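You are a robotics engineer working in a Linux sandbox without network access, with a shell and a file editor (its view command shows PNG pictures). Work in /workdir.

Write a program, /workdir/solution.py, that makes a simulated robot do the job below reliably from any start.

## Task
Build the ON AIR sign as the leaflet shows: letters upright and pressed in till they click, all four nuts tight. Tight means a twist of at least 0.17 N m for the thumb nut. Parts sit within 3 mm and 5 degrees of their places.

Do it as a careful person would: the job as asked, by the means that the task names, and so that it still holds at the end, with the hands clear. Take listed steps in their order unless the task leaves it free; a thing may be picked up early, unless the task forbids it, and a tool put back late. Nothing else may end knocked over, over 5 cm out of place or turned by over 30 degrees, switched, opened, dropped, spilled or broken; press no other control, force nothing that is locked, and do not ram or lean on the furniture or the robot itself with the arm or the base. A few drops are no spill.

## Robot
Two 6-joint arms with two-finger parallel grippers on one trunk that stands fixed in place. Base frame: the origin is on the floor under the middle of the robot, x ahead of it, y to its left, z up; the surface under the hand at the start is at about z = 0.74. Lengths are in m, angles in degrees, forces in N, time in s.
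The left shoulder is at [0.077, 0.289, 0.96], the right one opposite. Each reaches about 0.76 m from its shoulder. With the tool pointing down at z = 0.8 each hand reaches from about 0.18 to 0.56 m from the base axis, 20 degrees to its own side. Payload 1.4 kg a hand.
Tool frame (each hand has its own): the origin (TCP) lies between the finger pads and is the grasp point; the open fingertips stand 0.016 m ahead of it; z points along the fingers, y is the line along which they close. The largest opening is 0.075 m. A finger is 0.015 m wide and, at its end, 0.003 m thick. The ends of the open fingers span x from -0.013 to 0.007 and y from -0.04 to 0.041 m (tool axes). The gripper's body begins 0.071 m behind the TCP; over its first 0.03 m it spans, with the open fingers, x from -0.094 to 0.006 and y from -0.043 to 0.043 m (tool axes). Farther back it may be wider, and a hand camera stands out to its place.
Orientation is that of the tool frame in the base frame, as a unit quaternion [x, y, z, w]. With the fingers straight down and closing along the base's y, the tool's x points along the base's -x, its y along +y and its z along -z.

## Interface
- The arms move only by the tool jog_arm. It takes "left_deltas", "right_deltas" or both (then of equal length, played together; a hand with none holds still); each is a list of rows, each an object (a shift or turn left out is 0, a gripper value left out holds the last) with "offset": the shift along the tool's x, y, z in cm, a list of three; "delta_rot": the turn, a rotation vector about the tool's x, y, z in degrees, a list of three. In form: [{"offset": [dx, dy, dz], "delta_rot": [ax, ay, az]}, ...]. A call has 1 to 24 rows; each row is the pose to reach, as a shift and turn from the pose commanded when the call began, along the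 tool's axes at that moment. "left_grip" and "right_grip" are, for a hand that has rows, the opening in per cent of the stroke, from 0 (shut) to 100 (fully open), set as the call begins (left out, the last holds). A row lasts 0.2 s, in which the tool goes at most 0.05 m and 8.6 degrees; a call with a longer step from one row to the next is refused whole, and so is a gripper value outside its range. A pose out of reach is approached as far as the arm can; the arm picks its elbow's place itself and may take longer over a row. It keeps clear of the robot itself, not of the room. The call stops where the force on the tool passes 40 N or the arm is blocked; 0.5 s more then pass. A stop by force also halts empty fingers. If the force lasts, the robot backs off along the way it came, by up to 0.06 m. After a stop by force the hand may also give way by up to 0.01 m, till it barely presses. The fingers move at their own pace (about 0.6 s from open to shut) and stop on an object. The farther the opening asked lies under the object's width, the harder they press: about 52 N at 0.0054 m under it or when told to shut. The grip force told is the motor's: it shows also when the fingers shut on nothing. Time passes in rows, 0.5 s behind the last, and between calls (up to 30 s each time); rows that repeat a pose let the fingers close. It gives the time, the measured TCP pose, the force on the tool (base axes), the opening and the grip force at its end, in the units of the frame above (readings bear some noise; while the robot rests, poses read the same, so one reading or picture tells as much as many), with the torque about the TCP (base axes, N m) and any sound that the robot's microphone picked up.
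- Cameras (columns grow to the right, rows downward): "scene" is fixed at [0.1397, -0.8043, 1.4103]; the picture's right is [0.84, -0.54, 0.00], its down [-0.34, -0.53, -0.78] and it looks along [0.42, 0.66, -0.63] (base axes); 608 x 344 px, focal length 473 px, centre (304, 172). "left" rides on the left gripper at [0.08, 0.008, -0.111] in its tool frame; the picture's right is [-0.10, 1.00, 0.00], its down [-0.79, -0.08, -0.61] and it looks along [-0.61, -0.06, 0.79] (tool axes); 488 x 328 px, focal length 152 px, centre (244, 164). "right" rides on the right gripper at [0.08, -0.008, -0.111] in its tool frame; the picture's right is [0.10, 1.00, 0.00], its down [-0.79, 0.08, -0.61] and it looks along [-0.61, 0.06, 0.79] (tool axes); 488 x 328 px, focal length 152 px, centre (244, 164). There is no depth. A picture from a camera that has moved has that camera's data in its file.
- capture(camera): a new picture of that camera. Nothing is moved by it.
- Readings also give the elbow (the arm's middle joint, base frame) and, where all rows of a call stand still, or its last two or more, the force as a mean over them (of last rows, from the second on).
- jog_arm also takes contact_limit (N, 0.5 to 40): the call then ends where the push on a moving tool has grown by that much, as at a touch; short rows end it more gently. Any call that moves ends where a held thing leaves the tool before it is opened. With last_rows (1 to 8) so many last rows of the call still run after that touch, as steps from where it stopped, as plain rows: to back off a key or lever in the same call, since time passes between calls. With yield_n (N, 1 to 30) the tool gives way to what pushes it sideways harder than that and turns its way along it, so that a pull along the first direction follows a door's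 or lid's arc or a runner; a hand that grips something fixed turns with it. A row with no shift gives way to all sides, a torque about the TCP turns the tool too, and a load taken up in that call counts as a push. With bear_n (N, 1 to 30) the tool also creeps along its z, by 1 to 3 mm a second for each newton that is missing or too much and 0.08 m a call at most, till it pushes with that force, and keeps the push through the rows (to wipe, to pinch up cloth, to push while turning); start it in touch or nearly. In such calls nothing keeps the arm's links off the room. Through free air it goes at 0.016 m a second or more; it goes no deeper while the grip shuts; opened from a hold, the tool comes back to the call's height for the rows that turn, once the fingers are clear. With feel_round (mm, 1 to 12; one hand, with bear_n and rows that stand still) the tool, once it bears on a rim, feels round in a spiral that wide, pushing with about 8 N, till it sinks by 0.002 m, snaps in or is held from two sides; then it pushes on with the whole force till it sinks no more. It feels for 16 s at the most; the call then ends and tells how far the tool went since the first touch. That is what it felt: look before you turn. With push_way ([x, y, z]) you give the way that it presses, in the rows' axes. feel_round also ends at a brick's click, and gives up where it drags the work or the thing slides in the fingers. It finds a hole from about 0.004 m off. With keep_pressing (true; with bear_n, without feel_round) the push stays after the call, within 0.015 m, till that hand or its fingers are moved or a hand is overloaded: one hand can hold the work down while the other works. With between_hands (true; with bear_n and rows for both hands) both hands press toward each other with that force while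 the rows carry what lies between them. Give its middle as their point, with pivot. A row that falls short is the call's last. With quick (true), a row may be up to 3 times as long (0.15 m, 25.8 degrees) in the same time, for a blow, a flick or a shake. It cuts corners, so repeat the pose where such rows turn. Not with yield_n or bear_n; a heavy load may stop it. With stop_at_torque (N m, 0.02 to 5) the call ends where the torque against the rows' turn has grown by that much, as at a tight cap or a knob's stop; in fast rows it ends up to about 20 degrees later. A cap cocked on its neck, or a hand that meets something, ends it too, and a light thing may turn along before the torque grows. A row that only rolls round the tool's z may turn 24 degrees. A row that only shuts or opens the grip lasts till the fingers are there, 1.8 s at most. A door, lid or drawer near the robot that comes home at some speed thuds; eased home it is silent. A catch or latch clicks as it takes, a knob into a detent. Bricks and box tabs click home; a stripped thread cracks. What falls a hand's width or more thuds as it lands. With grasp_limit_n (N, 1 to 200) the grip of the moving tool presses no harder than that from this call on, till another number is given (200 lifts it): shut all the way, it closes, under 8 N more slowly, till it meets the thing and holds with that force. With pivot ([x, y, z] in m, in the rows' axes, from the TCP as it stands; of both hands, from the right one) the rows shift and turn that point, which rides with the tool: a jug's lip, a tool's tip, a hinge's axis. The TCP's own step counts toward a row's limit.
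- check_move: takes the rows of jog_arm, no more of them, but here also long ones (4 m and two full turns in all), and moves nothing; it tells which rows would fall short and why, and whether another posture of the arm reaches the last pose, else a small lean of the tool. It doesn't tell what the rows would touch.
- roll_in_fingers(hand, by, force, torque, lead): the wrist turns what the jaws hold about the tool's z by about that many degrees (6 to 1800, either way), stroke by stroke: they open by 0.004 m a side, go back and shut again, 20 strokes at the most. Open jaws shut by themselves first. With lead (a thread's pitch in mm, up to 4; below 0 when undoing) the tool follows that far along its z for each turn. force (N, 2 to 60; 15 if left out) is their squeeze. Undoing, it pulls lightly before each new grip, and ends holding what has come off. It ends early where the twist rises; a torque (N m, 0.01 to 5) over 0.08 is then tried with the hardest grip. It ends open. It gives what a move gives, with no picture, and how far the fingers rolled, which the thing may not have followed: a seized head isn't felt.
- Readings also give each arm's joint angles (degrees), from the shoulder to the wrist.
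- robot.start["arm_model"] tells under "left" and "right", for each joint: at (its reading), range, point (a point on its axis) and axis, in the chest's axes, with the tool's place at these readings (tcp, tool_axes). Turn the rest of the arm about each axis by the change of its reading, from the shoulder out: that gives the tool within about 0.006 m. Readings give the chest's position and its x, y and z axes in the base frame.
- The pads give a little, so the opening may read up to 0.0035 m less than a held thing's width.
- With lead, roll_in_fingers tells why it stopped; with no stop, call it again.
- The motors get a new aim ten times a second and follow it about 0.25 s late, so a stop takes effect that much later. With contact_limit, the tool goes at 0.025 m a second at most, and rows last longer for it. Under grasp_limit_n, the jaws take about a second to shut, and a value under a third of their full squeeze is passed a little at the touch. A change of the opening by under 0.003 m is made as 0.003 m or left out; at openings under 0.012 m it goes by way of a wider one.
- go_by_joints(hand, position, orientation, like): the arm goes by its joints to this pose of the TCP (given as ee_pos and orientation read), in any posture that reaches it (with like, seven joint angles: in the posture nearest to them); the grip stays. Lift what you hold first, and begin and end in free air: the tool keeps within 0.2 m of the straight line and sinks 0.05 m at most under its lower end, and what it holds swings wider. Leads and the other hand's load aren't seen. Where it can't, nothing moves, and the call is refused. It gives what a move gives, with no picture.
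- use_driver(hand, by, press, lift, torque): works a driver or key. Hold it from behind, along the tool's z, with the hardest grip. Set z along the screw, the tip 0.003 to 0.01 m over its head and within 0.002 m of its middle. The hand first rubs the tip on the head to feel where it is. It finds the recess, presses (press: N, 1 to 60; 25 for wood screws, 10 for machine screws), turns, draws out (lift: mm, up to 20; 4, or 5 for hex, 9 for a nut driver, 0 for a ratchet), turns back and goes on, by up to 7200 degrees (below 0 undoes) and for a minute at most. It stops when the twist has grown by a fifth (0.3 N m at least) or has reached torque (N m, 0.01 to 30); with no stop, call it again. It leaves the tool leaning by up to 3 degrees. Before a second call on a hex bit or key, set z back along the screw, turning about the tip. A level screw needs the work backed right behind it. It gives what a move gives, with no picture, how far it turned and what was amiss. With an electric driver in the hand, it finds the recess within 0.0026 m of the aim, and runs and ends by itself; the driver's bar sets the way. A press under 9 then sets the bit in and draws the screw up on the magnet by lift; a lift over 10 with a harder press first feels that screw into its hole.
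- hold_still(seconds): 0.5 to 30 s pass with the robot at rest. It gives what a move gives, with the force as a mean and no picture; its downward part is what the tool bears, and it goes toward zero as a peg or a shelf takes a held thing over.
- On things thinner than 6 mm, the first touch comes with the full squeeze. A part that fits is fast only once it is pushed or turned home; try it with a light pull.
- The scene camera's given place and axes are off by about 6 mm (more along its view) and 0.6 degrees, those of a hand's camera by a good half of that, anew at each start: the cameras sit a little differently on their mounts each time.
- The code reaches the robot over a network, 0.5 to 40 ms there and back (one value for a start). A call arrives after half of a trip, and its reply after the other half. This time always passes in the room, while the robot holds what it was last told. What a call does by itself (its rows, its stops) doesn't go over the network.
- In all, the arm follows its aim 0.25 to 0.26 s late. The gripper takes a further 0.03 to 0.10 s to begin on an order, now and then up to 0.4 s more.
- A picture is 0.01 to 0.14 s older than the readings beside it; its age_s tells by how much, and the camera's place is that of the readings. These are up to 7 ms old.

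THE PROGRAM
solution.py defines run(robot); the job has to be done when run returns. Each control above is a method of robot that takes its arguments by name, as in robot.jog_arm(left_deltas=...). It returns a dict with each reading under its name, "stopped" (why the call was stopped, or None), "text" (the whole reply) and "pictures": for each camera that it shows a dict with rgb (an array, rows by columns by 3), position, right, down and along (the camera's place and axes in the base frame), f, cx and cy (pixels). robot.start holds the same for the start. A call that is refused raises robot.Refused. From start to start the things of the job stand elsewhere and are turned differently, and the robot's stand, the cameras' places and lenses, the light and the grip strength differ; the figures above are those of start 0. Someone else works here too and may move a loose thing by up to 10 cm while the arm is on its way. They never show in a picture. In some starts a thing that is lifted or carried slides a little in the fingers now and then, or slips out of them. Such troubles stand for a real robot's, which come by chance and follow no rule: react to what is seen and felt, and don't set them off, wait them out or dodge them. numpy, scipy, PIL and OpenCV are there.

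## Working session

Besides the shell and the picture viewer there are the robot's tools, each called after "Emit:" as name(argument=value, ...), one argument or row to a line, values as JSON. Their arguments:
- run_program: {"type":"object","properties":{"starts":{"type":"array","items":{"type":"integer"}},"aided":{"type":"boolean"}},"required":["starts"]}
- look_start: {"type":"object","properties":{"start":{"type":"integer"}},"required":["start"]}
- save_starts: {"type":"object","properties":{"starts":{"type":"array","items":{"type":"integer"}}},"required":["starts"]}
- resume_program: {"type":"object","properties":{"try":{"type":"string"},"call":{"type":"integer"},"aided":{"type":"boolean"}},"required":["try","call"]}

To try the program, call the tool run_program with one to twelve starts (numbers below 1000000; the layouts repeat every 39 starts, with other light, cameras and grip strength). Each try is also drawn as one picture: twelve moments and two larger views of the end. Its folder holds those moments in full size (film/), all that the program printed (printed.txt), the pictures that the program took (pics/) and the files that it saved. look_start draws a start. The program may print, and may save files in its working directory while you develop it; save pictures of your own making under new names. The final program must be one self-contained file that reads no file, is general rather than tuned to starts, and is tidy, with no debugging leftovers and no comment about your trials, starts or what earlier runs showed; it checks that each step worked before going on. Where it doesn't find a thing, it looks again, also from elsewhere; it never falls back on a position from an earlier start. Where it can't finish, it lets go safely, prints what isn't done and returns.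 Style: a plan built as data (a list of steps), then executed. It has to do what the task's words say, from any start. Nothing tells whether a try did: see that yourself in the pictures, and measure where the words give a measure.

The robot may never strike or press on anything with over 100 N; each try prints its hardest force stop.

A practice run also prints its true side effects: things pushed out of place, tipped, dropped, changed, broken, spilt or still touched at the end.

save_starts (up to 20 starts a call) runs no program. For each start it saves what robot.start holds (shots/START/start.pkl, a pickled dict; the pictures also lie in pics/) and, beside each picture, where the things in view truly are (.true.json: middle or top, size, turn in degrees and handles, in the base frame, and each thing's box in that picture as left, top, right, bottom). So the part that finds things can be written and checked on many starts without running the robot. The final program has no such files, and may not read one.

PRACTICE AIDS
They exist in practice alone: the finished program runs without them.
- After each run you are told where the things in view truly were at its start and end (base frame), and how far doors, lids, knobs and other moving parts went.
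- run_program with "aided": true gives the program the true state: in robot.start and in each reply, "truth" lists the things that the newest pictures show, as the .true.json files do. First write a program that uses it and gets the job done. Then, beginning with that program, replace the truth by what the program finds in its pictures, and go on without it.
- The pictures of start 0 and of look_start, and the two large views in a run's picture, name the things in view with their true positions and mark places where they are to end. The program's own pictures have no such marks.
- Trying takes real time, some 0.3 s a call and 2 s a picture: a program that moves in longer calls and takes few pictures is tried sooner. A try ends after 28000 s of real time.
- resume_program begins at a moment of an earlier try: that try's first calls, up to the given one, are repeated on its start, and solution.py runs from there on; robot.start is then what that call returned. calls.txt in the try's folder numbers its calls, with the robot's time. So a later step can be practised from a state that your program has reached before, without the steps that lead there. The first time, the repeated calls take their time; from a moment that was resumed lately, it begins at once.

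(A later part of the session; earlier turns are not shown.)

View /workdir/runs/098_start248/film.png

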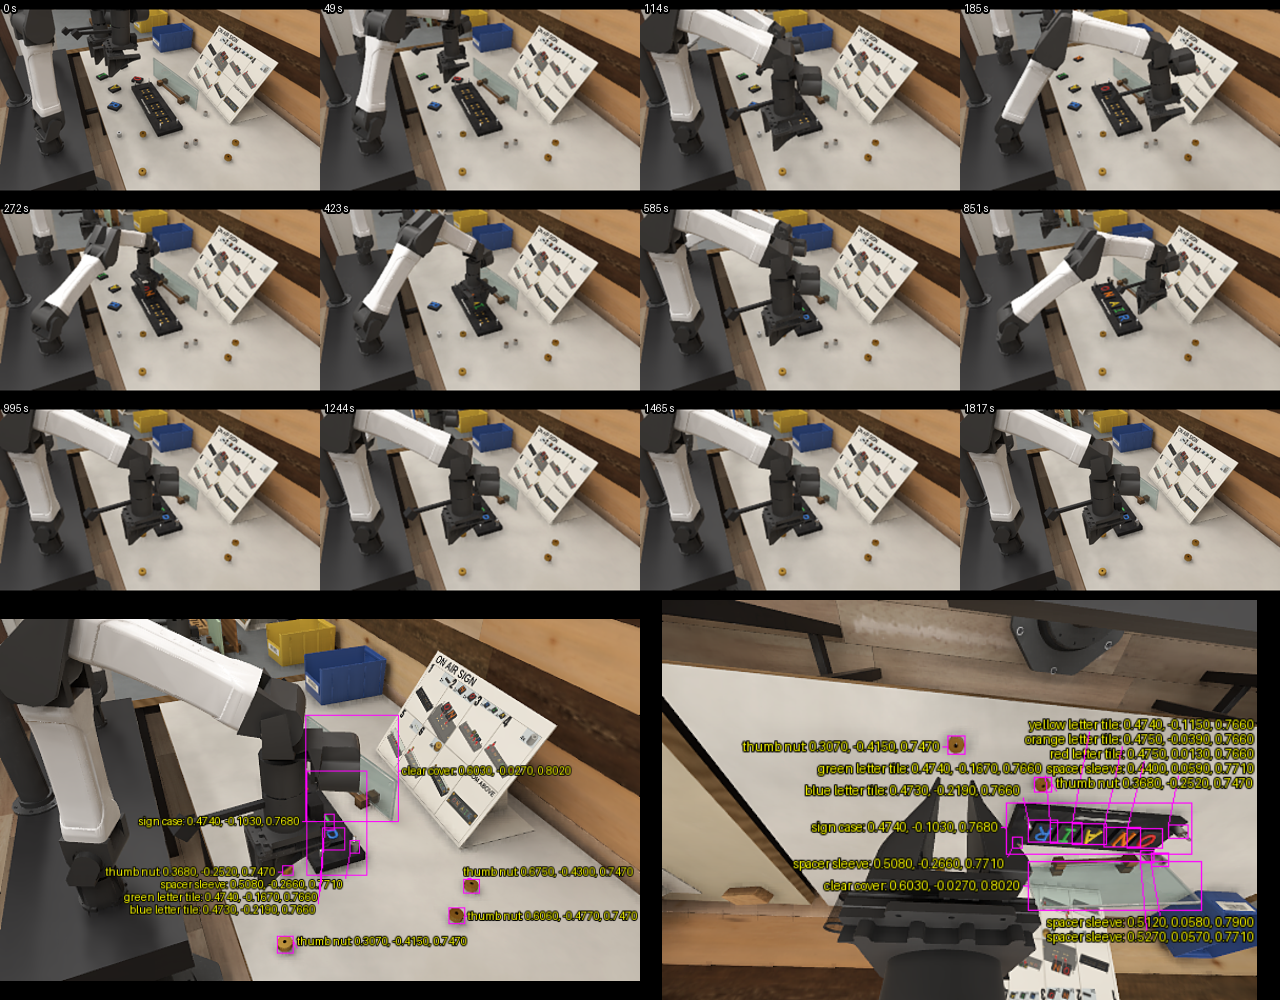

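```bash
cd /workdir && cat src/h_steps.py src/i_nuts.py src/z_plan.py && sed -n 1,340p src/f_hands.py
```

```text
# ---------------------------------------------------------------------------------------------
# The steps of the leaflet
# ---------------------------------------------------------------------------------------------

def press_letter(hands, seat):
    """Presses the shut fingertips on the middle of a tile, harder and harder, until it clicks."""
    top = shift(z=TUBE_HEIGHT + TUBE_WIDTH / 2) @ seat
    point = place_of(hands.bench.case @ top)
    costs = [hands.press_costs(arm, shift(*point) @ PRESSES) + PRESS_TILTS / 8 + 20 * norm(point - foot_of(arm.side))
             for arm in hands.arms]
    arm, press = hands.cheapest(costs, PRESSES, "the tile cannot be reached")
    hands.travel(arm, hands.hover(arm, shift(*point) @ press, 0.02), 0.0)
    point = place_of(hands.look(arm)[1] @ top)
    Descent(arm, shift(*point) @ press).touch(0.0025)
    start, per_newton = arm.joints, arm.give_under(np.array([0, 0, -1]), point)
    steady = min(28, MOST_GIVE / np.abs(per_newton[1]))
    for force in (*np.linspace(12, steady, 5), steady + 10):
        if hands.clicked or not arm.send([start + force * per_newton], rest=2):
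            break
    arm.send([start])
    arm.rise(0.03)


def fit_letter(hands, letter):
    """Sets a tile into its pocket and presses it until it clicks."""
    bench, seat = hands.bench, shift(POCKETS[letter], 0, POCKET_FLOOR)
    if not hands.clicked and not bench.unpressed:
        arm, twin = hands.fetch(letter, seat)
        hands.lower(arm, twin, CASE_TOP - POCKET_FLOOR)
        hands.release(arm)
    bench.loose, bench.unpressed = [part for part in bench.loose if part.kind != letter], True
    if not hands.clicked:
        press_letter(hands, seat)
    bench.unpressed = False
    if not hands.clicked:
        raise Setback(f"the {letter} has not clicked")
    bench.fitted.append(Part(letter, seat))
    for arm in hands.arms:
        arm.heard_click = False


def fit_sleeve(hands, stud):
    """Slides a sleeve down a stud, unless one is there already."""
    if hands.bench.fitted_at("sleeve", shift(*STUDS[stud])):
        return
    arm, seat = hands.fetch("sleeve", shift(*STUDS[stud], CASE_TOP))
    hands.lower(arm, seat, STUD_TOP - CASE_TOP)
    arm.glide(shift(z=TABLE + CASE_TOP + 0.002 - (arm.tool @ arm.load.pose)[2, 3]) @ arm.tool)
    hands.release(arm)
    if not ring_on_stud("sleeve", stud, *hands.look(arm)):
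        watcher = hands.watch(carry(hands.bench.case @ seat, shape_of("sleeve")), [arm])
        if ring_on_stud("sleeve", stud, *hands.look(watcher)) is False:
            raise Setback("the sleeve is not on its stud")
    hands.bench.fitted.append(Part("sleeve", seat))


# ---------------------------------------------------------------------------------------------
# The thumb nuts: set on a stud's plain tip, run down stroke by stroke, then twisted tight
# ---------------------------------------------------------------------------------------------

STROKE_STEP = 7.2
TURNING_OPENING = 2 * RINGS["nut"].radius + 0.012
FREE_TURN = 360 * (THREAD_START - NUT_SEAT) / THREAD_PITCH
RUNNING_GRIP = 20
SNUG, TIGHT = 0.12, 0.28


def turning_way(hands, nut):
    """The arm that can best turn a nut on its stud, and its tool's poses along one stroke in the case's frame."""
    yaws, ways = np.arange(180, -180, -STROKE_STEP), []
    for arm, hold in itertools.product(hands.arms, holds_of("nut")):
        tools = nut.pose @ shift(z=-hold.lift) @ turn(Z, yaws) @ hold.pose
        costs = hands.costs(arm, hands.bench.case @ tools, TURNING_OPENING, nut, (0.002, 0.005, 1))
        for steps in range(4, 21, 2):
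            spans = (np.arange(len(yaws))[:, None] + np.arange(steps + 1)) % len(yaws)
            worst = costs[spans].max(axis=1)
            ways.append((worst.min() + len(yaws) / steps + abs(hold.pitch) / 5, arm, tools[spans[worst.argmin()]]))
    cost, *way = min(ways, key=lambda way: way[0])
    if not np.isfinite(cost):
        raise Setback("the nut cannot be turned where it is")
    return way


def turn_stroke(arm, tools, twists, by_feel):
    """Turns the gripped nut along a stroke, by feel in short steps if it may seat, and notes the twists
    on it. Returns the number of steps that were made."""
    path, made = arm.joints_for(shift(z=-0.0007) @ tools[1:]), 0
    while made < len(path) and (not made or twists[-1] < TIGHT):
        ahead = path[made:made + (len(path) if not by_feel else 2 if max(twists) < SNUG else 1)]
        if not arm.follow(ahead, trust=0.0, rest=1 + by_feel):
            raise Setback("the fingers were stopped while turning the nut")
        made += len(ahead)
        twists.append(arm.twist)
    return made


def tighten_nut(hands, nut, free_turn):
    """Turns a nut, after `free_turn` degrees by feel, until it has twice borne the twist that makes it tight."""
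    arm, stroke = turning_way(hands, nut)
    hands.travel(arm, hands.hover(arm, hands.bench.case @ stroke[0], 0.025), TURNING_OPENING)
    tools, turned, twists, firm = hands.look(arm)[1] @ stroke, 0.0, [0.0], 0
    arm.glide(tools[0])
    while turned < 1.5 * FREE_TURN:
        if (arm.miss(tools[0]) > 0.003).any() and not Descent(arm, tools[0]).alight((0.002, 0.002)):
            raise Setback("the fingers do not come round the nut")
        by_feel = turned + STROKE_STEP * len(tools) > free_turn or max(twists) > SNUG
        arm.grip(0, 200 if by_feel else RUNNING_GRIP)
        if abs(arm.opening - 2 * RINGS["nut"].radius) > 0.005:
            hands.bench.fitted.remove(nut)
            raise Setback("there is no nut between the fingers")
        made = turn_stroke(arm, tools, twists, by_feel)
        turned += STROKE_STEP * made
        firm = firm + 1 if twists[-1] >= TIGHT else 0
        arm.grip(TURNING_OPENING)
        if firm == 2:
            return arm.rise(0.03)
        arm.lead = arm.lead.clip(-LAG, LAG)
        arm.follow(arm.joints_for(tools[made - 1::-1]))
    raise Setback("the nut does not get tight")


def fit_nut(hands, stud):
    """Sets a nut on a stud, unless one is there already, and tightens it."""
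    seat = shift(*STUDS[stud], THREAD_START)
    nut, free_turn = hands.bench.fitted_at("nut", seat), 0.0
    if nut is None:
        arm, seat = hands.fetch("nut", seat)
        past_thread_start = THREAD_START - STUD_TOP - 0.0035
        descent = hands.lower(arm, seat, STUD_TOP - THREAD_START)
        if descent.sink((-0.008, -0.011), past_thread_start) < past_thread_start:
            arm.load.pose = arm.load.felt = arm.load.pose @ shift(z=RINGS["nut"].height) @ turn(Y, 180)
            raise Setback("the nut slides over the thread: it is upside down")
        hands.release(arm)
        nut, free_turn = Part("nut", seat), 0.95 * FREE_TURN
        hands.bench.fitted.append(nut)
    tighten_nut(hands, nut, free_turn)


# ---------------------------------------------------------------------------------------------
# The plan, in the order of the leaflet
# ---------------------------------------------------------------------------------------------

@dataclass(frozen=True)
class Step:
    title: str
    action: object
    arguments: tuple = ()


PLAN = ([Step("find the case and the parts", Hands.survey)] +
        [Step(f"press in the letter {letter}", fit_letter, (letter,)) for letter in POCKETS] +
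        [Step(f"put a sleeve on stud {stud + 1}", fit_sleeve, (stud,)) for stud in range(len(STUDS))] +
        [Step("lay the cover over the studs", fit_cover_on_studs)] +
        [Step(f"tighten a nut on stud {stud + 1}", fit_nut, (stud,)) for stud in range(len(STUDS))] +
        [Step("leave the cover's stand where it stood", return_stand)])
TRIES = 12


def carry_out(hands, step):
    """Tries a step, and after each setback frees the hands and looks round again. Tells whether it was done."""
    for attempt in range(TRIES):
        try:
            if attempt:
                hands.recover()
            step.action(hands, *step.arguments)
            return True
        except (Setback, hands.robot.Refused, ValueError) as setback:
            print(f"Setback ({step.title}): {setback}")
    return False


def run(robot):
    hands, left = Hands(robot), list(PLAN)
    while left and carry_out(hands, left[0]):
        left.pop(0)
    try:
        hands.finish()
    except (Setback, robot.Refused, ValueError) as setback:
        print(f"The hands are not back at rest: {setback}")
    print("Not done: " + "; ".join(step.title for step in left) if left else "The sign is built.")


# ---------------------------------------------------------------------------------------------
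# Looking round, travelling, picking up and putting down
# ---------------------------------------------------------------------------------------------

# Where the left tool goes to look round, as x, y, z, yaw and outward tilt. The first is its place of rest.
LOOKOUTS = [(0.28, 0.42, 0.93, 0, 0), (0.46, 0.44, 0.92, 30, 10), (0.58, 0.32, 0.92, -10, 30),
            (0.52, 0.10, 0.93, -20, 20), (0.40, 0.10, 0.92, -90, 0), (0.36, 0.08, 0.93, 0, 5)]
PICK_ROOM, RELEASE_ROOM = 0.018, 0.005
HOVER = 0.04
SETTING_PITCH = 17
GRIP_FORCE, DRAG_FORCE = 35, 2.5
PECKS = 24


def lookout_pose(arm, x, y, z, yaw, tilt):
    return shift(x, arm.side * y, z) @ turn(Z, arm.side * yaw) @ turn(Y, -tilt) @ DOWN


def lookout(arm, *place):
    return arm.joints_for(lookout_pose(arm, *place))


@dataclass(eq=False)
class Load:
    """A part in the fingers. Its pose in the tool frame is `pose` as last seen, and `felt` as told by touch.
    `laying` holds the angles at which the cover is to be let down."""
    kind: str
    pose: np.ndarray
    width: float
    felt: np.ndarray = None
    laying: tuple = ()


class Search:
    """Where a seat may lie from where it is seen, along the tool's x and y, given the pecks that missed it."""
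    SPOTS = np.mgrid[-0.0048:0.005:0.0004, -0.0036:0.004:0.0004].reshape(2, -1).T
    CATCHES = np.exp(-0.5 * (norm(SPOTS[:, None] - SPOTS) / 0.0008) ** 2)

    def __init__(self):
        self.chances = (1 + norm(self.SPOTS / (0.002, 0.0012)) ** 2) ** -2.5
        self.drift = np.zeros(2)

    @property
    def aim(self):
        """The likeliest spot, less what the arm tends to land off its aim."""
        return self.SPOTS[np.argmax(self.CATCHES @ self.chances)] - self.drift

    def missed(self, landing):
        self.drift = self.drift + 0.35 * np.clip(landing - self.aim - self.drift, -0.002, 0.002)
        self.chances = self.chances * (1 - 0.75 * special.ndtr((0.0009 - norm(self.SPOTS - landing)) / 0.0003))


class Hands:
    def __init__(self, robot):
        self.robot = robot
        self.arms = [Arm(robot, name) for name in SIDES]
        self.bench = Bench(self.arms)
        self.mishaps = []

    def other(self, arm):
        return self.arms[1 - self.arms.index(arm)]

    @property
    def clicked(self):
        """Whether the letter now being fitted has been heard to click home."""
        return len(self.bench.letters) < len(POCKETS) and any(arm.heard_click for arm in self.arms)

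    def lookouts(self, arm):
        """The postures from which an arm looks round, slightly different ones after each mishap."""
        random = np.random.default_rng(len(self.mishaps))
        for place in LOOKOUTS:
            joints = lookout(arm, *(place + random.uniform(-1, 1, 5) * (0.04, 0.05, 0, 25, 5)))
            fit = self.mishaps and strain(joints) < 3 and (self.bench.leaflet is None or
                                                           self.gaps(arm, joints[None], STROKE)[0] > 0.018)
            yield joints if fit else lookout(arm, *place)

    def survey(self):
        """Looks round with both hands, calibrates the arms on the case and finds everything."""
        bench, views = self.bench, {}
        for arm in self.arms:
            arm.follow([lookout(arm, *LOOKOUTS[0])], opening=STROKE)
        for arm in self.arms:
            views[arm] = []
            for joints in self.lookouts(arm):
                arm.follow([joints])
                views[arm].append(arm.picture())
            arm.learn_mount(views[arm])
            fits = [(find_case(arm.aim_view(view), 1, like=bench.case), view) for view in views[arm][3:]]
            if not any(fit for fit, _ in fits):
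                raise Setback("the case is not to be seen")
            fit, first = max((pair for pair in fits if pair[0]), key=lambda pair: pair[0].agreed.sum())
            if bench.case is None:
                bench.calibration.loosen_case(0, 0, fit.pose)
            bench.calibration.update(arm, first, fit)
            bench.case = bench.calibration.case
            for view in views[arm][::-1]:
                if view is not first:
                    bench.see_case(arm, arm.aim_view(view))
            case = bench.case @ turn(Z, 180 * (bench.case[1, 0] * arm.side < 0))
            for reach, yaw, tilt in ((0.04, -60, 10), (0.12, 50, 10), (0.08, 0, 5)):
                x, y, _ = carry(case, (reach, 0, 0))
                for back in np.arange(0, 0.2, 0.02):
                    joints = lookout(arm, x + 0.02 - back, y * arm.side, 0.885, yaw, tilt + 100 * back)
                    if strain(joints) < 3:
                        arm.follow([joints])
                        views[arm].append(arm.picture())
                        bench.see_case(arm, views[arm][-1])
                        break
            arm.follow([lookout(arm, *LOOKOUTS[0])])
        views = [arm.aim_view(view) for arm in self.arms for view in views[arm]]
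        if not bench.see_stand(views):
            raise Setback("the cover is not to be seen")
        bench.home, bench.leaflet = bench.stand, find_leaflet(views, bench.stand[0, 3])
        bench.see_table(views)
        bench.see_all_parts(views)
        for kind in RINGS:
            bench.decoys[kind] = [(spot, score / 2) for spot, score in bench.ring_spots(views, kind)[1]]
        bench.surveyed = True

    def look_round(self):
        """Looks at the case, the stand and the parts afresh."""
        views = []
        for arm in self.arms:
            for joints in self.lookouts(arm):
                self.travel(arm, joints)
                views.append((arm, *self.look(arm)))
            self.rest(arm)
        self.bench.see_studs([(view, case) for _, view, case in views])
        views = [arm.aim_view(view) for arm, view, _ in views]
        if self.bench.cover is None:
            self.bench.cover_in_stand |= self.bench.see_stand(views)
        self.bench.see_all_parts(views)
        self.bench.see_stray_tiles(views)
        for kind in set(self.bench.missing) & set(RINGS):
            self.bench.see_stray_ring(views, kind)

    def withdraw(self):
        """Sets down what the hands still hold, and takes them to rest, the upper one first."""
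        for arm in sorted(self.arms, key=lambda arm: -arm.tool[2, 3]):
            if arm.load and not arm.holds_load():
                self.bench.missing[arm.load.kind].append(arm.tool[:2, 3])
                arm.load = None
            if arm.clamping and not arm.load:
                arm.grip(arm.opening + PICK_ROOM)
            if arm.load and self.clicked:
                self.release(arm)
            arm.rise(min(0.04, TABLE + 0.11 - arm.tool[2, 3]))
            if arm.load and arm.load.kind != "cover":
                self.set_aside(arm)
            if not arm.load:
                self.rest(arm)

    def recover(self):
        """Notes where the hands were when something went wrong, frees them and looks round."""
        self.mishaps += [(arm, arm.tool) for arm in self.arms]
        if self.bench.leaflet is not None:
            self.withdraw()
            if not any(arm.load for arm in self.arms):
                self.look_round()

    def finish(self):
        """Frees the hands for good: what cannot be set aside is lowered until it is borne, and let go."""
        try:
            self.withdraw()
        finally:
            for arm in [arm for arm in self.arms if arm.load]:
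                lowest = carry(arm.tool @ arm.load.pose, shape_of(arm.load.kind))[:, 2].min()
                path = arm.line(shift(z=TABLE - lowest) @ arm.tool)
                arm.follow([arm.joints, *path[joint_room(path) > 0]], contact_limit=8)
                self.release(arm, STROKE)
                self.rest(arm)

    def inspect(self, part, views):
        """Measures a stray part anew, above all in the first of some views."""
        if part.kind in RINGS:
            likely_axis = part.pose[:3, Z] * (not part.doubtful)
            pose, unexplained = see_tumbled(views, part.kind, part.middle, self.bench.level_at, likely_axis)
        else:
            blurs, unexplained = (3, 2, 1.2, 0.6, 0, 0, 0), 0
            pose = fit_tile(views[0], part.kind, part.pose, spread(0.008, 8), views[0].gripper, blurs)
        part.pose = part.pose if pose is None else pose
        if pose is None or unexplained > 0.7 or self.bench.at_stud(part.middle):
            self.bench.loose.remove(part)
            raise Setback(f"the fallen {part.kind} is not where it was")

    def salvage_costs(self, part):
        """The holds on a stray part, and for each arm the cost of taking it so and turning it toward upright."""
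        holds, settings = holds_on_stray(part.kind, part.pose), turn(Y, -np.array(PITCHES)) @ DOWN
        rests = [unrest(part.kind, settings @ inverse(hold.pose)).min() + abs(hold.pitch) / 10 for hold in holds]
        return holds, np.array([self.hold_costs(arm, part.pose[None], holds, PICK_ROOM, part)[:, 0] + rests
                                for arm in self.arms])

    def salvage_way(self, part, arms):
        holds, costs = self.salvage_costs(part)
        costs[[arm not in arms for arm in self.arms]] = np.inf
        return self.cheapest(costs, holds, f"the fallen {part.kind} cannot be taken")

    def stands(self, part, view):
        """Whether a stray part stands on the table after all, and a view shows it just as it shows the others."""
        if part.pose[2, 3] > TABLE + 0.004 or lean_of(part.pose) > 6:
            return False
        pose = shift(*part.pose[:2, 3], TABLE) @ turn(Z, yaw_of(part.pose))
        if part.kind in POCKETS or any(flat_gap(pose, seen) < 0.006
                                       for _, seen in find_rings(view, part.kind, view.gripper, [pose])):
            part.pose, part.astray, part.doubtful = pose, False, False
        return not part.astray

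    def salvage(self, part):
        """Looks closely at a stray part and, unless it stands on the table after all, takes it and sets it aside."""
        self.bench.missing.setdefault(part.kind, [])
        self.bench.decoys[part.kind].append((part.middle, 0.4))
        views = [self.look(self.watch(carry(part.pose, shape_of(part.kind)), self.arms))[0]]
        self.inspect(part, views)
        if self.stands(part, views[0]):
            self.bench.decoys[part.kind].pop()
            return
        if np.isinf(self.salvage_costs(part)[1]).all():
            make_room(self, lambda: self.salvage_costs(part)[1].min())
        arm, hold = self.salvage_way(part, self.arms)
        self.travel(arm, self.hover(arm, part.pose @ hold.pose), hold.width + PICK_ROOM)
        views.insert(0, self.look(arm)[0])
        self.inspect(part, views)
        hold = self.salvage_way(part, [arm])[1]
        self.travel(arm, self.hover(arm, part.pose @ hold.pose), hold.width + PICK_ROOM)
        if part.kind in RINGS:
            self.seize(arm, part, part.pose, hold, views[0], -0.007)
        else:
            descent = Descent(arm, part.pose @ hold.pose)
            descent.alight((0.004, 0.004), 0.008)
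            self.take(descent, part, part.pose, hold)
        self.set_aside(arm)

    def cheapest(self, costs, choices, failure):
        """The arm and the choice with the least cost, of a row of costs for each arm."""
        if not np.isfinite(np.min(costs)):
            raise Setback(failure)
        side, index = np.unravel_index(np.argmin(costs), np.shape(costs))
        return self.arms[side], choices[index]

    def set_aside(self, arm):
        """Puts the held part down on a free spot near by, as upright as the hand can. If that is not upright,
        the spot lets the hand take it again from either side and turn it on."""
        load, spots = arm.load, self.bench.bare[self.bench.room_at(self.bench.bare) > 0.045]
        spots = spots[np.argsort(norm(spots - arm.tool[:2, 3]))]
        places = np.array([shift(*spot, TABLE) for spot in np.vstack([spots[:15], spots[15:400:8]])])
        places = (places[:, None] @ twins_of("nut")).reshape(-1, 4, 4)
        settings = {hold.pitch: hold.pose for hold in holds_of(load.kind)[:len(PITCHES)]}
        rests = {pitch: unrest(load.kind, pose @ load.pose) + abs(pitch) / 10 for pitch, pose in settings.items()}

        def costs_at(pitch):
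            return self.costs(arm, places @ settings[pitch], load.width + PICK_ROOM, None, (0.001, 0.005, 8))

        for pitch in sorted((pitch for pitch in PITCHES if np.isfinite(rests[pitch])), key=rests.get):
            costs = costs_at(pitch)
            swing = np.abs(arm.joints_for(places @ settings[pitch]) - arm.joints).max(axis=1)
            effort = costs + 10 * norm(places[:, :2, 3] - arm.tool[:2, 3]) + swing / 90
            if tumble_of(load.kind, settings[pitch] @ load.pose) > 45:
                effort += np.minimum(costs_at(min(PITCHES)) + costs_at(max(PITCHES)), 10)
            if costs.min() < 5:
                return self.put_down(arm, places[np.argmin(np.where(costs < 5, effort, np.inf))] @ settings[pitch])
        raise Setback(f"there is no room to put the {load.kind} down")

    def gaps(self, arm, joints, opening, but=None):
        """The clearance of an empty hand at some postures, once the other arm has gone to rest."""
        other = self.other(arm)
        return clearance(arm, joints, opening, self.bench.obstacles(but), other, lookout(other, *LOOKOUTS[0]))

    def gaps_now(self, arm, joints):
        """The clearance at some postures with both hands as they are."""
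        other = self.other(arm)
        points = arm.load and carry(arm.load.pose, surface_points(shape_of(arm.load.kind)))
        held = [(other.tool @ other.load.pose, shape_of(other.load.kind))] if other.load else []
        return clearance(arm, joints, arm.opening, self.bench.obstacles() + held, other, other.joints, points)

    def travel(self, arm, goal, opening=None):
        """Takes an arm to a posture by a clear way. The other one goes to rest first, unless it holds something."""
        if not self.other(arm).load:
            self.rest(self.other(arm))
        if opening is not None and opening < arm.opening - 0.002:
            arm.grip(opening)
        self.go(arm, goal)
        if opening is not None and opening > arm.opening + 0.002:
            arm.grip(opening)

    def go(self, arm, goal):
        path = route(arm, goal, lambda joints: self.gaps_now(arm, joints))
        if path is None:
            raise Setback("no clear way")
        if not arm.follow(path):
            raise Setback(f"the arm was stopped on its way: {arm.reply['stopped']}")

    def rest(self, arm):
        goal = lookout(arm, *LOOKOUTS[0])
        if np.abs(arm.joints - goal).max() > 5:
            self.go(arm, goal)

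    def viewpoint(self, arm, points):
        """The posture from which an arm's camera shows most of some points, and how well (0 if not at all)."""
        x, y = points[:, :2].mean(axis=0)
        places = itertools.product(x + np.array([-0.12, -0.06, 0, 0.06]),
                                   y * arm.side + np.array([-0.05, 0.03, 0.11, 0.19, 0.27]),
                                   (0.86, 0.9, 0.94), range(-90, 91, 30), (0, 15, 30))
        joints = arm.joints_for(np.array([lookout_pose(arm, *place) for place in places]))
        joints = joints[strain(joints) < 2]
        if not len(joints):
            return None, 0.0
        cameras = arm.true_pose(joints) @ arm.mount
        local = carry(inverse(cameras), points)
        across, down = np.moveaxis(local[..., :2] / np.maximum(local[..., 2:], 1e-3), -1, 0)
        shown = (np.abs(across) < 1.4) & (down > -0.95) & (down < np.where(np.abs(across) > 0.75, 0.35, -0.2))
        quality = shown * np.minimum((place_of(cameras)[:, None] - points)[..., 2] / norm(local) ** 2, 6) / 6
        quality /= 1 + self.mishaps_at(arm, arm.true_pose(joints)[:, None], 0.07)
        balls, radii, _ = arm_balls(self.other(arm), self.other(arm).joints[None], self.other(arm).opening)
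        best = None, 0.0
        for index in np.argsort(-quality.mean(axis=1)):
            if quality[index].mean() <= best[1]:
                break
            rays = points - place_of(cameras[index])
            offsets = balls[0, radii > 0.004] - place_of(cameras[index])
            shares = np.clip(offsets @ rays.T / norm(rays) ** 2, 0, 1)
            free = (norm(offsets[:, None] - shares[..., None] * rays) > radii[radii > 0.004, None] + 0.005).all(axis=0)
            if (quality[index] * free).mean() > best[1] and self.gaps_now(arm, joints[index, None])[0] > 0.018:
                best = joints[index], (quality[index] * free).mean()
        return best

    def watch(self, points, arms):
        """Sends that one of these arms to look at some points which will see them best, and returns it."""
        (joints, quality), arm = max(((self.viewpoint(arm, points), arm) for arm in arms), key=lambda pair: pair[0][1])
        if not quality:
            raise Setback("there is no place to look from")
        self.go(arm, joints)
        return arm

    def costs(self, arm, tools, opening, but, tightness):
        """How awkward tool poses are, how tight, and how like those at which something has gone wrong.
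        `tightness` gives the least gap, an ample gap, and the cost of having only the least."""
        joints, (least, ample, penalty) = arm.joints_for(tools), tightness
        costs = strain(joints)
```

```bash
cd /workdir && sed -n 340,665p src/f_hands.py
```

```text
        costs = strain(joints)
        reached = np.isfinite(costs)
        if reached.any():
            gaps = self.gaps(arm, joints[reached], opening, but)
            costs[reached] += np.where(gaps > least, penalty * (ample - gaps).clip(0) / (ample - least), np.inf)
        return costs + 3 * self.mishaps_at(arm, tools, 0.025)

    def mishaps_at(self, arm, tools, reach):
        """How often something has gone wrong with an arm at about each of some tool poses."""
        return sum(1 * (norm(tools[..., :2, 3] - tool[:2, 3]) < reach) * (norm(tools[..., :3, 1] - tool[:3, 1]) < 0.4)
                   for owner, tool in self.mishaps if owner is arm)

    def press_costs(self, arm, tools, but=None):
        return self.costs(arm, tools, 0, but, (0.003, 0.012, 3.6))

    def hold_costs(self, arm, poses, holds, room, but):
        """The cost of taking each hold on a part in each of some poses."""
        tools = poses[None] @ np.array([hold.pose for hold in holds])[:, None]
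        costs = 0.5 * np.minimum(strain(arm.joints_for(shift(z=0.03) @ tools)), 6)
        widths = np.array([hold.width for hold in holds])
        for width in set(widths):
            costs[widths == width] += self.costs(arm, tools[widths == width], width + room, but, (0.001, 0.005, 8))
        return costs

    def grasp_costs(self, arm, pose, kind, holds, room, but=None):
        """For each hold, the cost of taking it on a part at a pose, and the part's best twin pose for it."""
        twins = pose @ twins_of(kind)
        costs = self.hold_costs(arm, twins, holds, room, but)
        return costs.min(axis=1), twins[costs.argmin(axis=1)]

    def twin_for(self, arm, part, hold):
        """That twin of a part's pose on which an arm best takes a hold."""
        cost, twin = self.grasp_costs(arm, part.pose, part.kind, [hold], PICK_ROOM, part)
        if not np.isfinite(cost[0]):
            raise Setback(f"the {part.kind} cannot be taken so")
        return twin[0]

    def hover(self, arm, tool, height=HOVER):
        joints = arm.joints_near(tool)
        if joint_room(joints) < -OVERREACH:
            raise Setback("a place is out of reach")
        return arm.way_up(joints, tool[2, 3] + height)[-1]

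    def look(self, arm):
        """Takes a picture, measures the held part and the case in it, and returns it with the case's pose."""
        view = arm.picture()
        if arm.load and arm.load.kind != "cover":
            self.gauge(arm, view)
        case = self.bench.see_case(arm, view, self.hiding(arm, view))
        return view, self.bench.case if case is None else case

    @staticmethod
    def hiding(arm, view):
        return [carry(view.tool @ arm.load.pose, shape_of(arm.load.kind))] if arm.load else []

    def gauge(self, arm, view):
        """Measures where the held part sits in the fingers."""
        load = arm.load
        if not arm.holds_load():
            raise Setback(f"the {load.kind} is not in the fingers")
        start, closing = view.tool @ load.felt, np.abs(load.felt[1, :3]) > 0.7
        sigma = np.where(closing, 0.0005, (0.003, 0.003, 0.0003))
        if load.kind in RINGS:
            faces_camera = carry(inverse(start), place_of(view.camera))[Z] > 0.03
            painting = fit_ring(view, load.kind, start, sigma, view.gripper, -0.001) if faces_camera else None
            pose = painting and painting.pose
        else:
            pose = fit_tile(view, load.kind, start, spread(sigma, 0.7), np.zeros_like(view.gripper))
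        if pose is not None:
            load.pose = inverse(view.tool) @ pose

    def find(self, arm, part, tool_for, opening):
        """Hovers over a part until a picture shows it where it was thought to be; returns that picture."""
        for _ in range(4):
            self.travel(arm, self.hover(arm, tool_for()), opening)
            before, sightings = part.pose, part.sightings
            view = self.look(arm)[0]
            self.bench.see_parts(view, forget=False)
            if part.sightings == sightings:
                view = self.look(self.watch(carry(part.pose, shape_of(part.kind)), [arm]))[0]
                self.bench.see_parts(view)
                if part.sightings <= 1:
                    break
                self.travel(arm, self.hover(arm, tool_for()))
            if flat_gap(before, part.pose) < 0.008:
                return view
        raise Setback(f"the {part.kind} is not where it was")

    def pick(self, arm, part, hold):
        """Takes a loose part up from the table."""
        view = self.find(arm, part, lambda: self.twin_for(arm, part, hold) @ hold.pose, hold.width + PICK_ROOM)
        twins = part.pose @ twins_of(part.kind)
        if part.kind in RINGS:
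            twins = shift(*place_of(part.pose)) @ turn(Z, [yaw_of(arm.tool @ inverse(hold.pose))])
        self.seize(arm, part, twins[np.argmax(twins[:, :2, 0] @ (arm.tool @ inverse(hold.pose))[:2, 0])], hold, view)

    def seize(self, arm, part, pose, hold, view, deepest=-1.0):
        """Feels for the ground beside a part, corrects the pose that a view gave it by that, and takes it."""
        descent = Descent(arm, shift(z=-hold.lift) @ pose @ hold.pose)
        rise = descent.touch(0.004, deepest)
        if rise > 0.008:
            raise Setback(f"a finger came down on something beside the {part.kind}")
        sight = carry(pose, (0, 0, shape_of(part.kind)[-1, 2])) - place_of(view.camera)
        self.take(descent, part, shift(*(sight * rise * (rise > deepest) / sight[2])) @ pose, hold)

    def take(self, descent, part, pose, hold):
        """Comes down on a part that is known to have a pose, and shuts the fingers on it."""
        arm, descent.goal = descent.arm, pose @ hold.pose
        if not descent.alight((0.0025, 0.0012)):
            raise Setback("the arm does not come to its place")
        arm.grip(0, GRIP_FORCE)
        self.bench.loose.remove(part)
        felt = frame(inverse(hold.pose)[:3, :3], place_of(inverse(arm.tool) @ pose) * (1, 0, 1))
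        arm.load = Load(part.kind, felt, hold.width, felt)
        self.look(arm)

    def release(self, arm, room=RELEASE_ROOM):
        """Opens the fingers and lifts them clear."""
        arm.grip(arm.load.width + room)
        arm.load = None
        arm.rise(0.03)

    def put_down(self, arm, tool):
        """Sets the held part on the table, with the tool at about a pose."""
        self.travel(arm, self.hover(arm, tool, 0.02))
        self.look(arm)
        Descent(arm, tool).touch(0.005)
        part = Part(arm.load.kind, arm.tool @ arm.load.pose, sightings=2)
        arm.glide(arm.tool)
        part.astray = tumble_of(part.kind, part.pose) > 45
        if not part.astray:
            part.pose = shift(*part.middle[:2], TABLE) @ turn(Z, yaw_of(part.pose))
        self.bench.loose.append(part)
        self.release(arm, PICK_ROOM)

    def lower(self, arm, seat, lip):
        """Feels the lip above a seat with the held part set askew, then pecks until the part has gone past it.
        Returns the descent whose goal is on the lip."""
        load = arm.load

        def goal_for(case, offset):
            return case @ shift(z=lip) @ seat @ offset @ inverse(load.pose)

        def levelled(height):
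            """The lip's height as felt, unless that is so far off that the part must sit otherwise in the fingers."""
            if abs(height) < 0.0025:
                return height
            load.felt = inverse(arm.tool) @ shift(z=-height) @ arm.tool @ load.felt
            return 0.0

        askew = shift(y=0.005) if load.kind in RINGS else turn(Z, 9)
        self.travel(arm, self.hover(arm, goal_for(self.bench.case, askew), 0.018))
        descent = Descent(arm, goal_for(self.look(arm)[1], askew), carry(load.pose, shape_of(load.kind)[::2] * 0.5))
        level, past = descent.touch(0.002, -0.008), -min(0.55 * lip, 0.006)
        if level < -0.008:
            return descent
        search, level = Search(), levelled(level)
        for _ in range(PECKS):
            descent.go(0.012)
            goal, axes = goal_for(self.look(arm)[1], shift()), arm.tool[:2, :2]
            descent.goal = shift(*(axes @ search.aim), level) @ goal
            height = descent.touch(0.0015, past)
            if height < past or self.clicked:
                return descent
            if height > 0.0025 and load.kind in RINGS:
                level = levelled(level + height)
            search.missed((carry(arm.tool, descent.points) - carry(goal, descent.points)).mean(axis=0)[:2] @ axes)
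        raise Setback(f"the {load.kind} does not go onto its place")

    def direct_ways(self, part, place, holds):
        """The cheapest way for each arm to take a part to a place, as (cost, arm, hold, the place's twin)."""
        ways = []
        for arm in self.arms:
            costs, twins = self.grasp_costs(arm, place, part.kind, holds, RELEASE_ROOM, part)
            outward = (place_of(place) - foot_of(arm.side))[:2]
            beyond = shift(*(0.008 * outward / norm(outward))) @ twins @ np.array([hold.pose for hold in holds])
            costs = costs + [abs(hold.pitch) / 10 for hold in holds] + 10 * np.isinf(strain(arm.joints_for(beyond)))
            useful = np.flatnonzero(np.isfinite(costs))
            if len(useful):
                taking = self.grasp_costs(arm, part.pose, part.kind, [holds[i] for i in useful], PICK_ROOM, part)[0]
                costs = costs[useful] + taking
                best = useful[costs.argmin()]
                ways.append((costs.min(), arm, holds[best], twins[best]))
        return min(ways, key=lambda way: way[0], default=(np.inf, None, None, None))

    def relay_way(self, part, place, holds):
        """The cheapest way to take a part to a free spot from which an arm can take it on to a place."""
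        spots = self.bench.bare[self.bench.room_at(self.bench.bare, part) > 0.045]
        giver, taker = (min(self.arms, key=lambda arm: norm((place_of(pose) - foot_of(arm.side))[:2]))
                        for pose in (part.pose, place))
        reaches = np.array([norm(spots - foot_of(arm.side)[:2]) for arm in (giver, taker)])
        effort = (30 * (reaches - 0.43).clip(0) + 30 * (0.25 - reaches).clip(0)).sum(axis=0)
        effort = effort + norm(spots - part.pose[:2, 3]) + norm(spots - place[:2, 3])
        ways = []
        for _ in range(6):
            spot = spots[effort.argmin()]
            effort = effort + 100 * (norm(spots - spot) < 0.05)
            for yaw in (0,) if part.kind in RINGS else range(0, 360, 45):
                pose = shift(*spot, TABLE) @ turn(Z, yaw)
                cost, *way = self.direct_ways(part, pose, holds_of(part.kind))
                if np.isfinite(cost):
                    before, part.pose = part.pose, pose
                    ways.append((cost + min(self.direct_ways(part, place, holds)[0], 50), *way))
                    part.pose = before
            if any(way[0] < 8 for way in ways):
                break
        return min(ways, key=lambda way: way[0], default=(np.inf, None, None, None))

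    def drags(self, arm, part):
        """Some ways for an arm to move a part with its shut fingertips: their cost, the tool's pose from the
        part's foot, and the part's shift."""
        foot, gap = place_of(part.pose), SWEEP_GAP * (part.kind in RINGS)
        for tools, efforts in drag_poses(part.kind, foot_of(arm.side) - foot):
            costs = self.press_costs(arm, shift(*foot) @ tools, part) + efforts
            usable = np.argsort(costs)[:min(np.isfinite(costs).sum(), 120)]
            for index in usable[::len(usable) // (40 if part.kind in RINGS else 15) + 1]:
                headings = tools[index, None, :3, X] if part.kind in RINGS else circle(1, 0, 16)
                shifts = headings[:, None] * np.arange(0, 0.23, 0.015)[:, None]
                room = self.bench.room_at((foot + shifts)[..., :2], part) - radius_of(part.kind)
                free = np.logical_and.accumulate(room >= min(room[0, 0], 0.006), axis=1)
                along_way, tips = np.full(free.shape, np.inf), foot + shifts + gap * headings[:, None]
                passed = np.array([shift(*tip) for tip in tips[free]])
                along_way[free] = self.press_costs(arm, passed @ tools[index], part)
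                along_way = np.maximum.accumulate(along_way, axis=1) + costs[index] + 30 * norm(shifts)
                useful = np.isfinite(along_way) & (norm(shifts) > 0.02)
                yield from ((cost, tools[index], by) for cost, by in zip(along_way[useful], shifts[useful]))

    def drag_way(self, part):
        """How to move a part toward a spot where it can be pinched, if possible even should it stop a little short:
        the cost, then the arm, the tool's pose and the shift. The cost is high if no such spot is reached, and
        infinite if the part cannot be moved."""
        def pinched_after(arm, by):
            pose, holds = shift(*by) @ part.pose, holds_of(part.kind)
            return any(self.grasp_costs(each, pose, part.kind, holds, PICK_ROOM + 0.012, part)[0].min() < 3
                       for each in (self.arms if part.kind in RINGS else [arm]))

        ways, barely = {}, []
        for way in sorted(((cost, arm, *rest) for arm in self.arms for cost, *rest in self.drags(arm, part)),
                          key=lambda way: way[0]):
            ways.setdefault(tuple(way[3].round(3)), way)
        for cost, arm, tool, by in ways.values():
            if barely and cost > barely[0][0] + 5:
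                break
            if pinched_after(arm, by):
                if pinched_after(arm, by * (1 - 0.01 / norm(by))):
                    return cost, arm, tool, by
                barely.append((cost, arm, tool, by))
        if barely:
            return barely[0]
        feet = np.array([foot_of(arm.side) for arm in self.arms])
        cost, *way = min(ways.values(), key=lambda way: norm(place_of(part.pose) + way[3] - feet).min(),
                         default=[np.inf])
        return cost + 20, *way

    def drag(self, part, arm, tool, by):
        """Draws a tile along under the shut fingertips, or sweeps a ring along with their flat side."""
        self.find(arm, part, lambda: shift(*place_of(part.pose)) @ tool, 0.0)
        aim, heading = shift(*place_of(part.pose)) @ tool, by / norm(by)
        Descent(arm, aim).touch(0.003)
        lift, gap, force = 0, 0, DRAG_FORCE
        if part.kind in RINGS:
            lift, gap, force = carry(tool, SHUT_TIPS)[:, Z].min(), SWEEP_GAP, 0
        start, push = shift(z=lift) @ arm.tool, arm.give_under(np.array([0, 0, -force]), place_of(part.pose))
        end = shift(*(by + gap * heading)[:2], start[Z, 3] - aim[Z, 3]) @ aim
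        poses = between(start, end, 1 + int(norm(by) / 0.012))
        path = np.array([arm.joints] + [arm.joints_near(pose) for pose in poses])
        path = path[np.logical_and.accumulate(joint_room(path) > 0)]
        arm.send(path[1:] + np.sign(np.diff(path, axis=0)) * LAG + push, pace=0.2)
        arm.send([arm.joints])
        part.pose, part.sharpness = shift(*heading * (place_of(arm.tool - aim) @ heading - gap)) @ part.pose, 0.0
        arm.rise(HOVER)
        self.bench.see_parts(self.look(arm)[0])

    def reach_cost(self, part):
        """The cost of getting hold of a part, be it after a drag. A sleeve is apt to topple in one."""
        cost = min(self.grasp_costs(arm, part.pose, part.kind, holds_of(part.kind), PICK_ROOM, part)[0].min()
                   for arm in self.arms)
        return cost if np.isfinite(cost) else self.drag_way(part)[0] + (30 if part.kind == "sleeve" else 10)

    def bring_near(self, part):
        """Frees a part that cannot be pinched where it lies, by shifting the cover or by dragging the part."""
        cost, *way = self.drag_way(part)
        if (cost > 20 or part.kind == "sleeve") and make_room(self, lambda: self.reach_cost(part)):
            return
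        if not way:
            raise Setback(f"no {part.kind} can be reached")
        self.drag(part, *way)

    def sure_parts(self, kind):
        """The loose parts of a kind that have been seen twice, after a second look if there are none."""
        while True:
            parts = [part for part in self.bench.loose if part.kind == kind]
            if not parts:
                self.bench.missing.setdefault(kind, [])
                raise Setback(f"no {kind} is to be seen")
            if any(part.sightings > 1 for part in parts):
                return [part for part in parts if part.sightings > 1]
            part = max(parts, key=lambda part: part.sharpness)
            self.bench.see_parts(self.look(self.watch(carry(part.pose, shape_of(kind)), self.arms))[0])
            self.bench.loose = [other for other in self.bench.loose if other is not part or part.sightings > 1]

    def fetch(self, kind, seat):
        """Picks a part of a kind up so that it can go onto a seat. Returns the arm and the seat's twin for it."""
        holds = [hold for hold in holds_of(kind) if abs(hold.pitch) <= SETTING_PITCH]
        for _ in range(10):
            place = self.bench.case @ seat
            parts = sorted(self.sure_parts(kind), key=lambda part: (not part.astray, flat_gap(part.pose, place)))
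            if parts[0].astray:
                self.salvage(parts[0])
                continue
            ways = [(self.direct_ways(part, place, holds), part) for part in parts]
            (cost, arm, hold, twin), part = min(ways, key=lambda pair: pair[0][0])
            for other in parts if cost > 7 else ():
                relay_cost, *relay = self.relay_way(other, place, holds)
                if relay_cost + 3 < cost:
                    self.pick(relay[0], other, relay[1])
                    self.put_down(relay[0], relay[2] @ inverse(relay[0].load.pose))
                    break
            else:
                if not np.isfinite(cost):
                    self.bring_near(part)
                    continue
                twin = inverse(self.bench.case) @ twin
                self.pick(arm, part, hold)
                return arm, twin
        raise Setback(f"the {kind} cannot be brought to its place")
```

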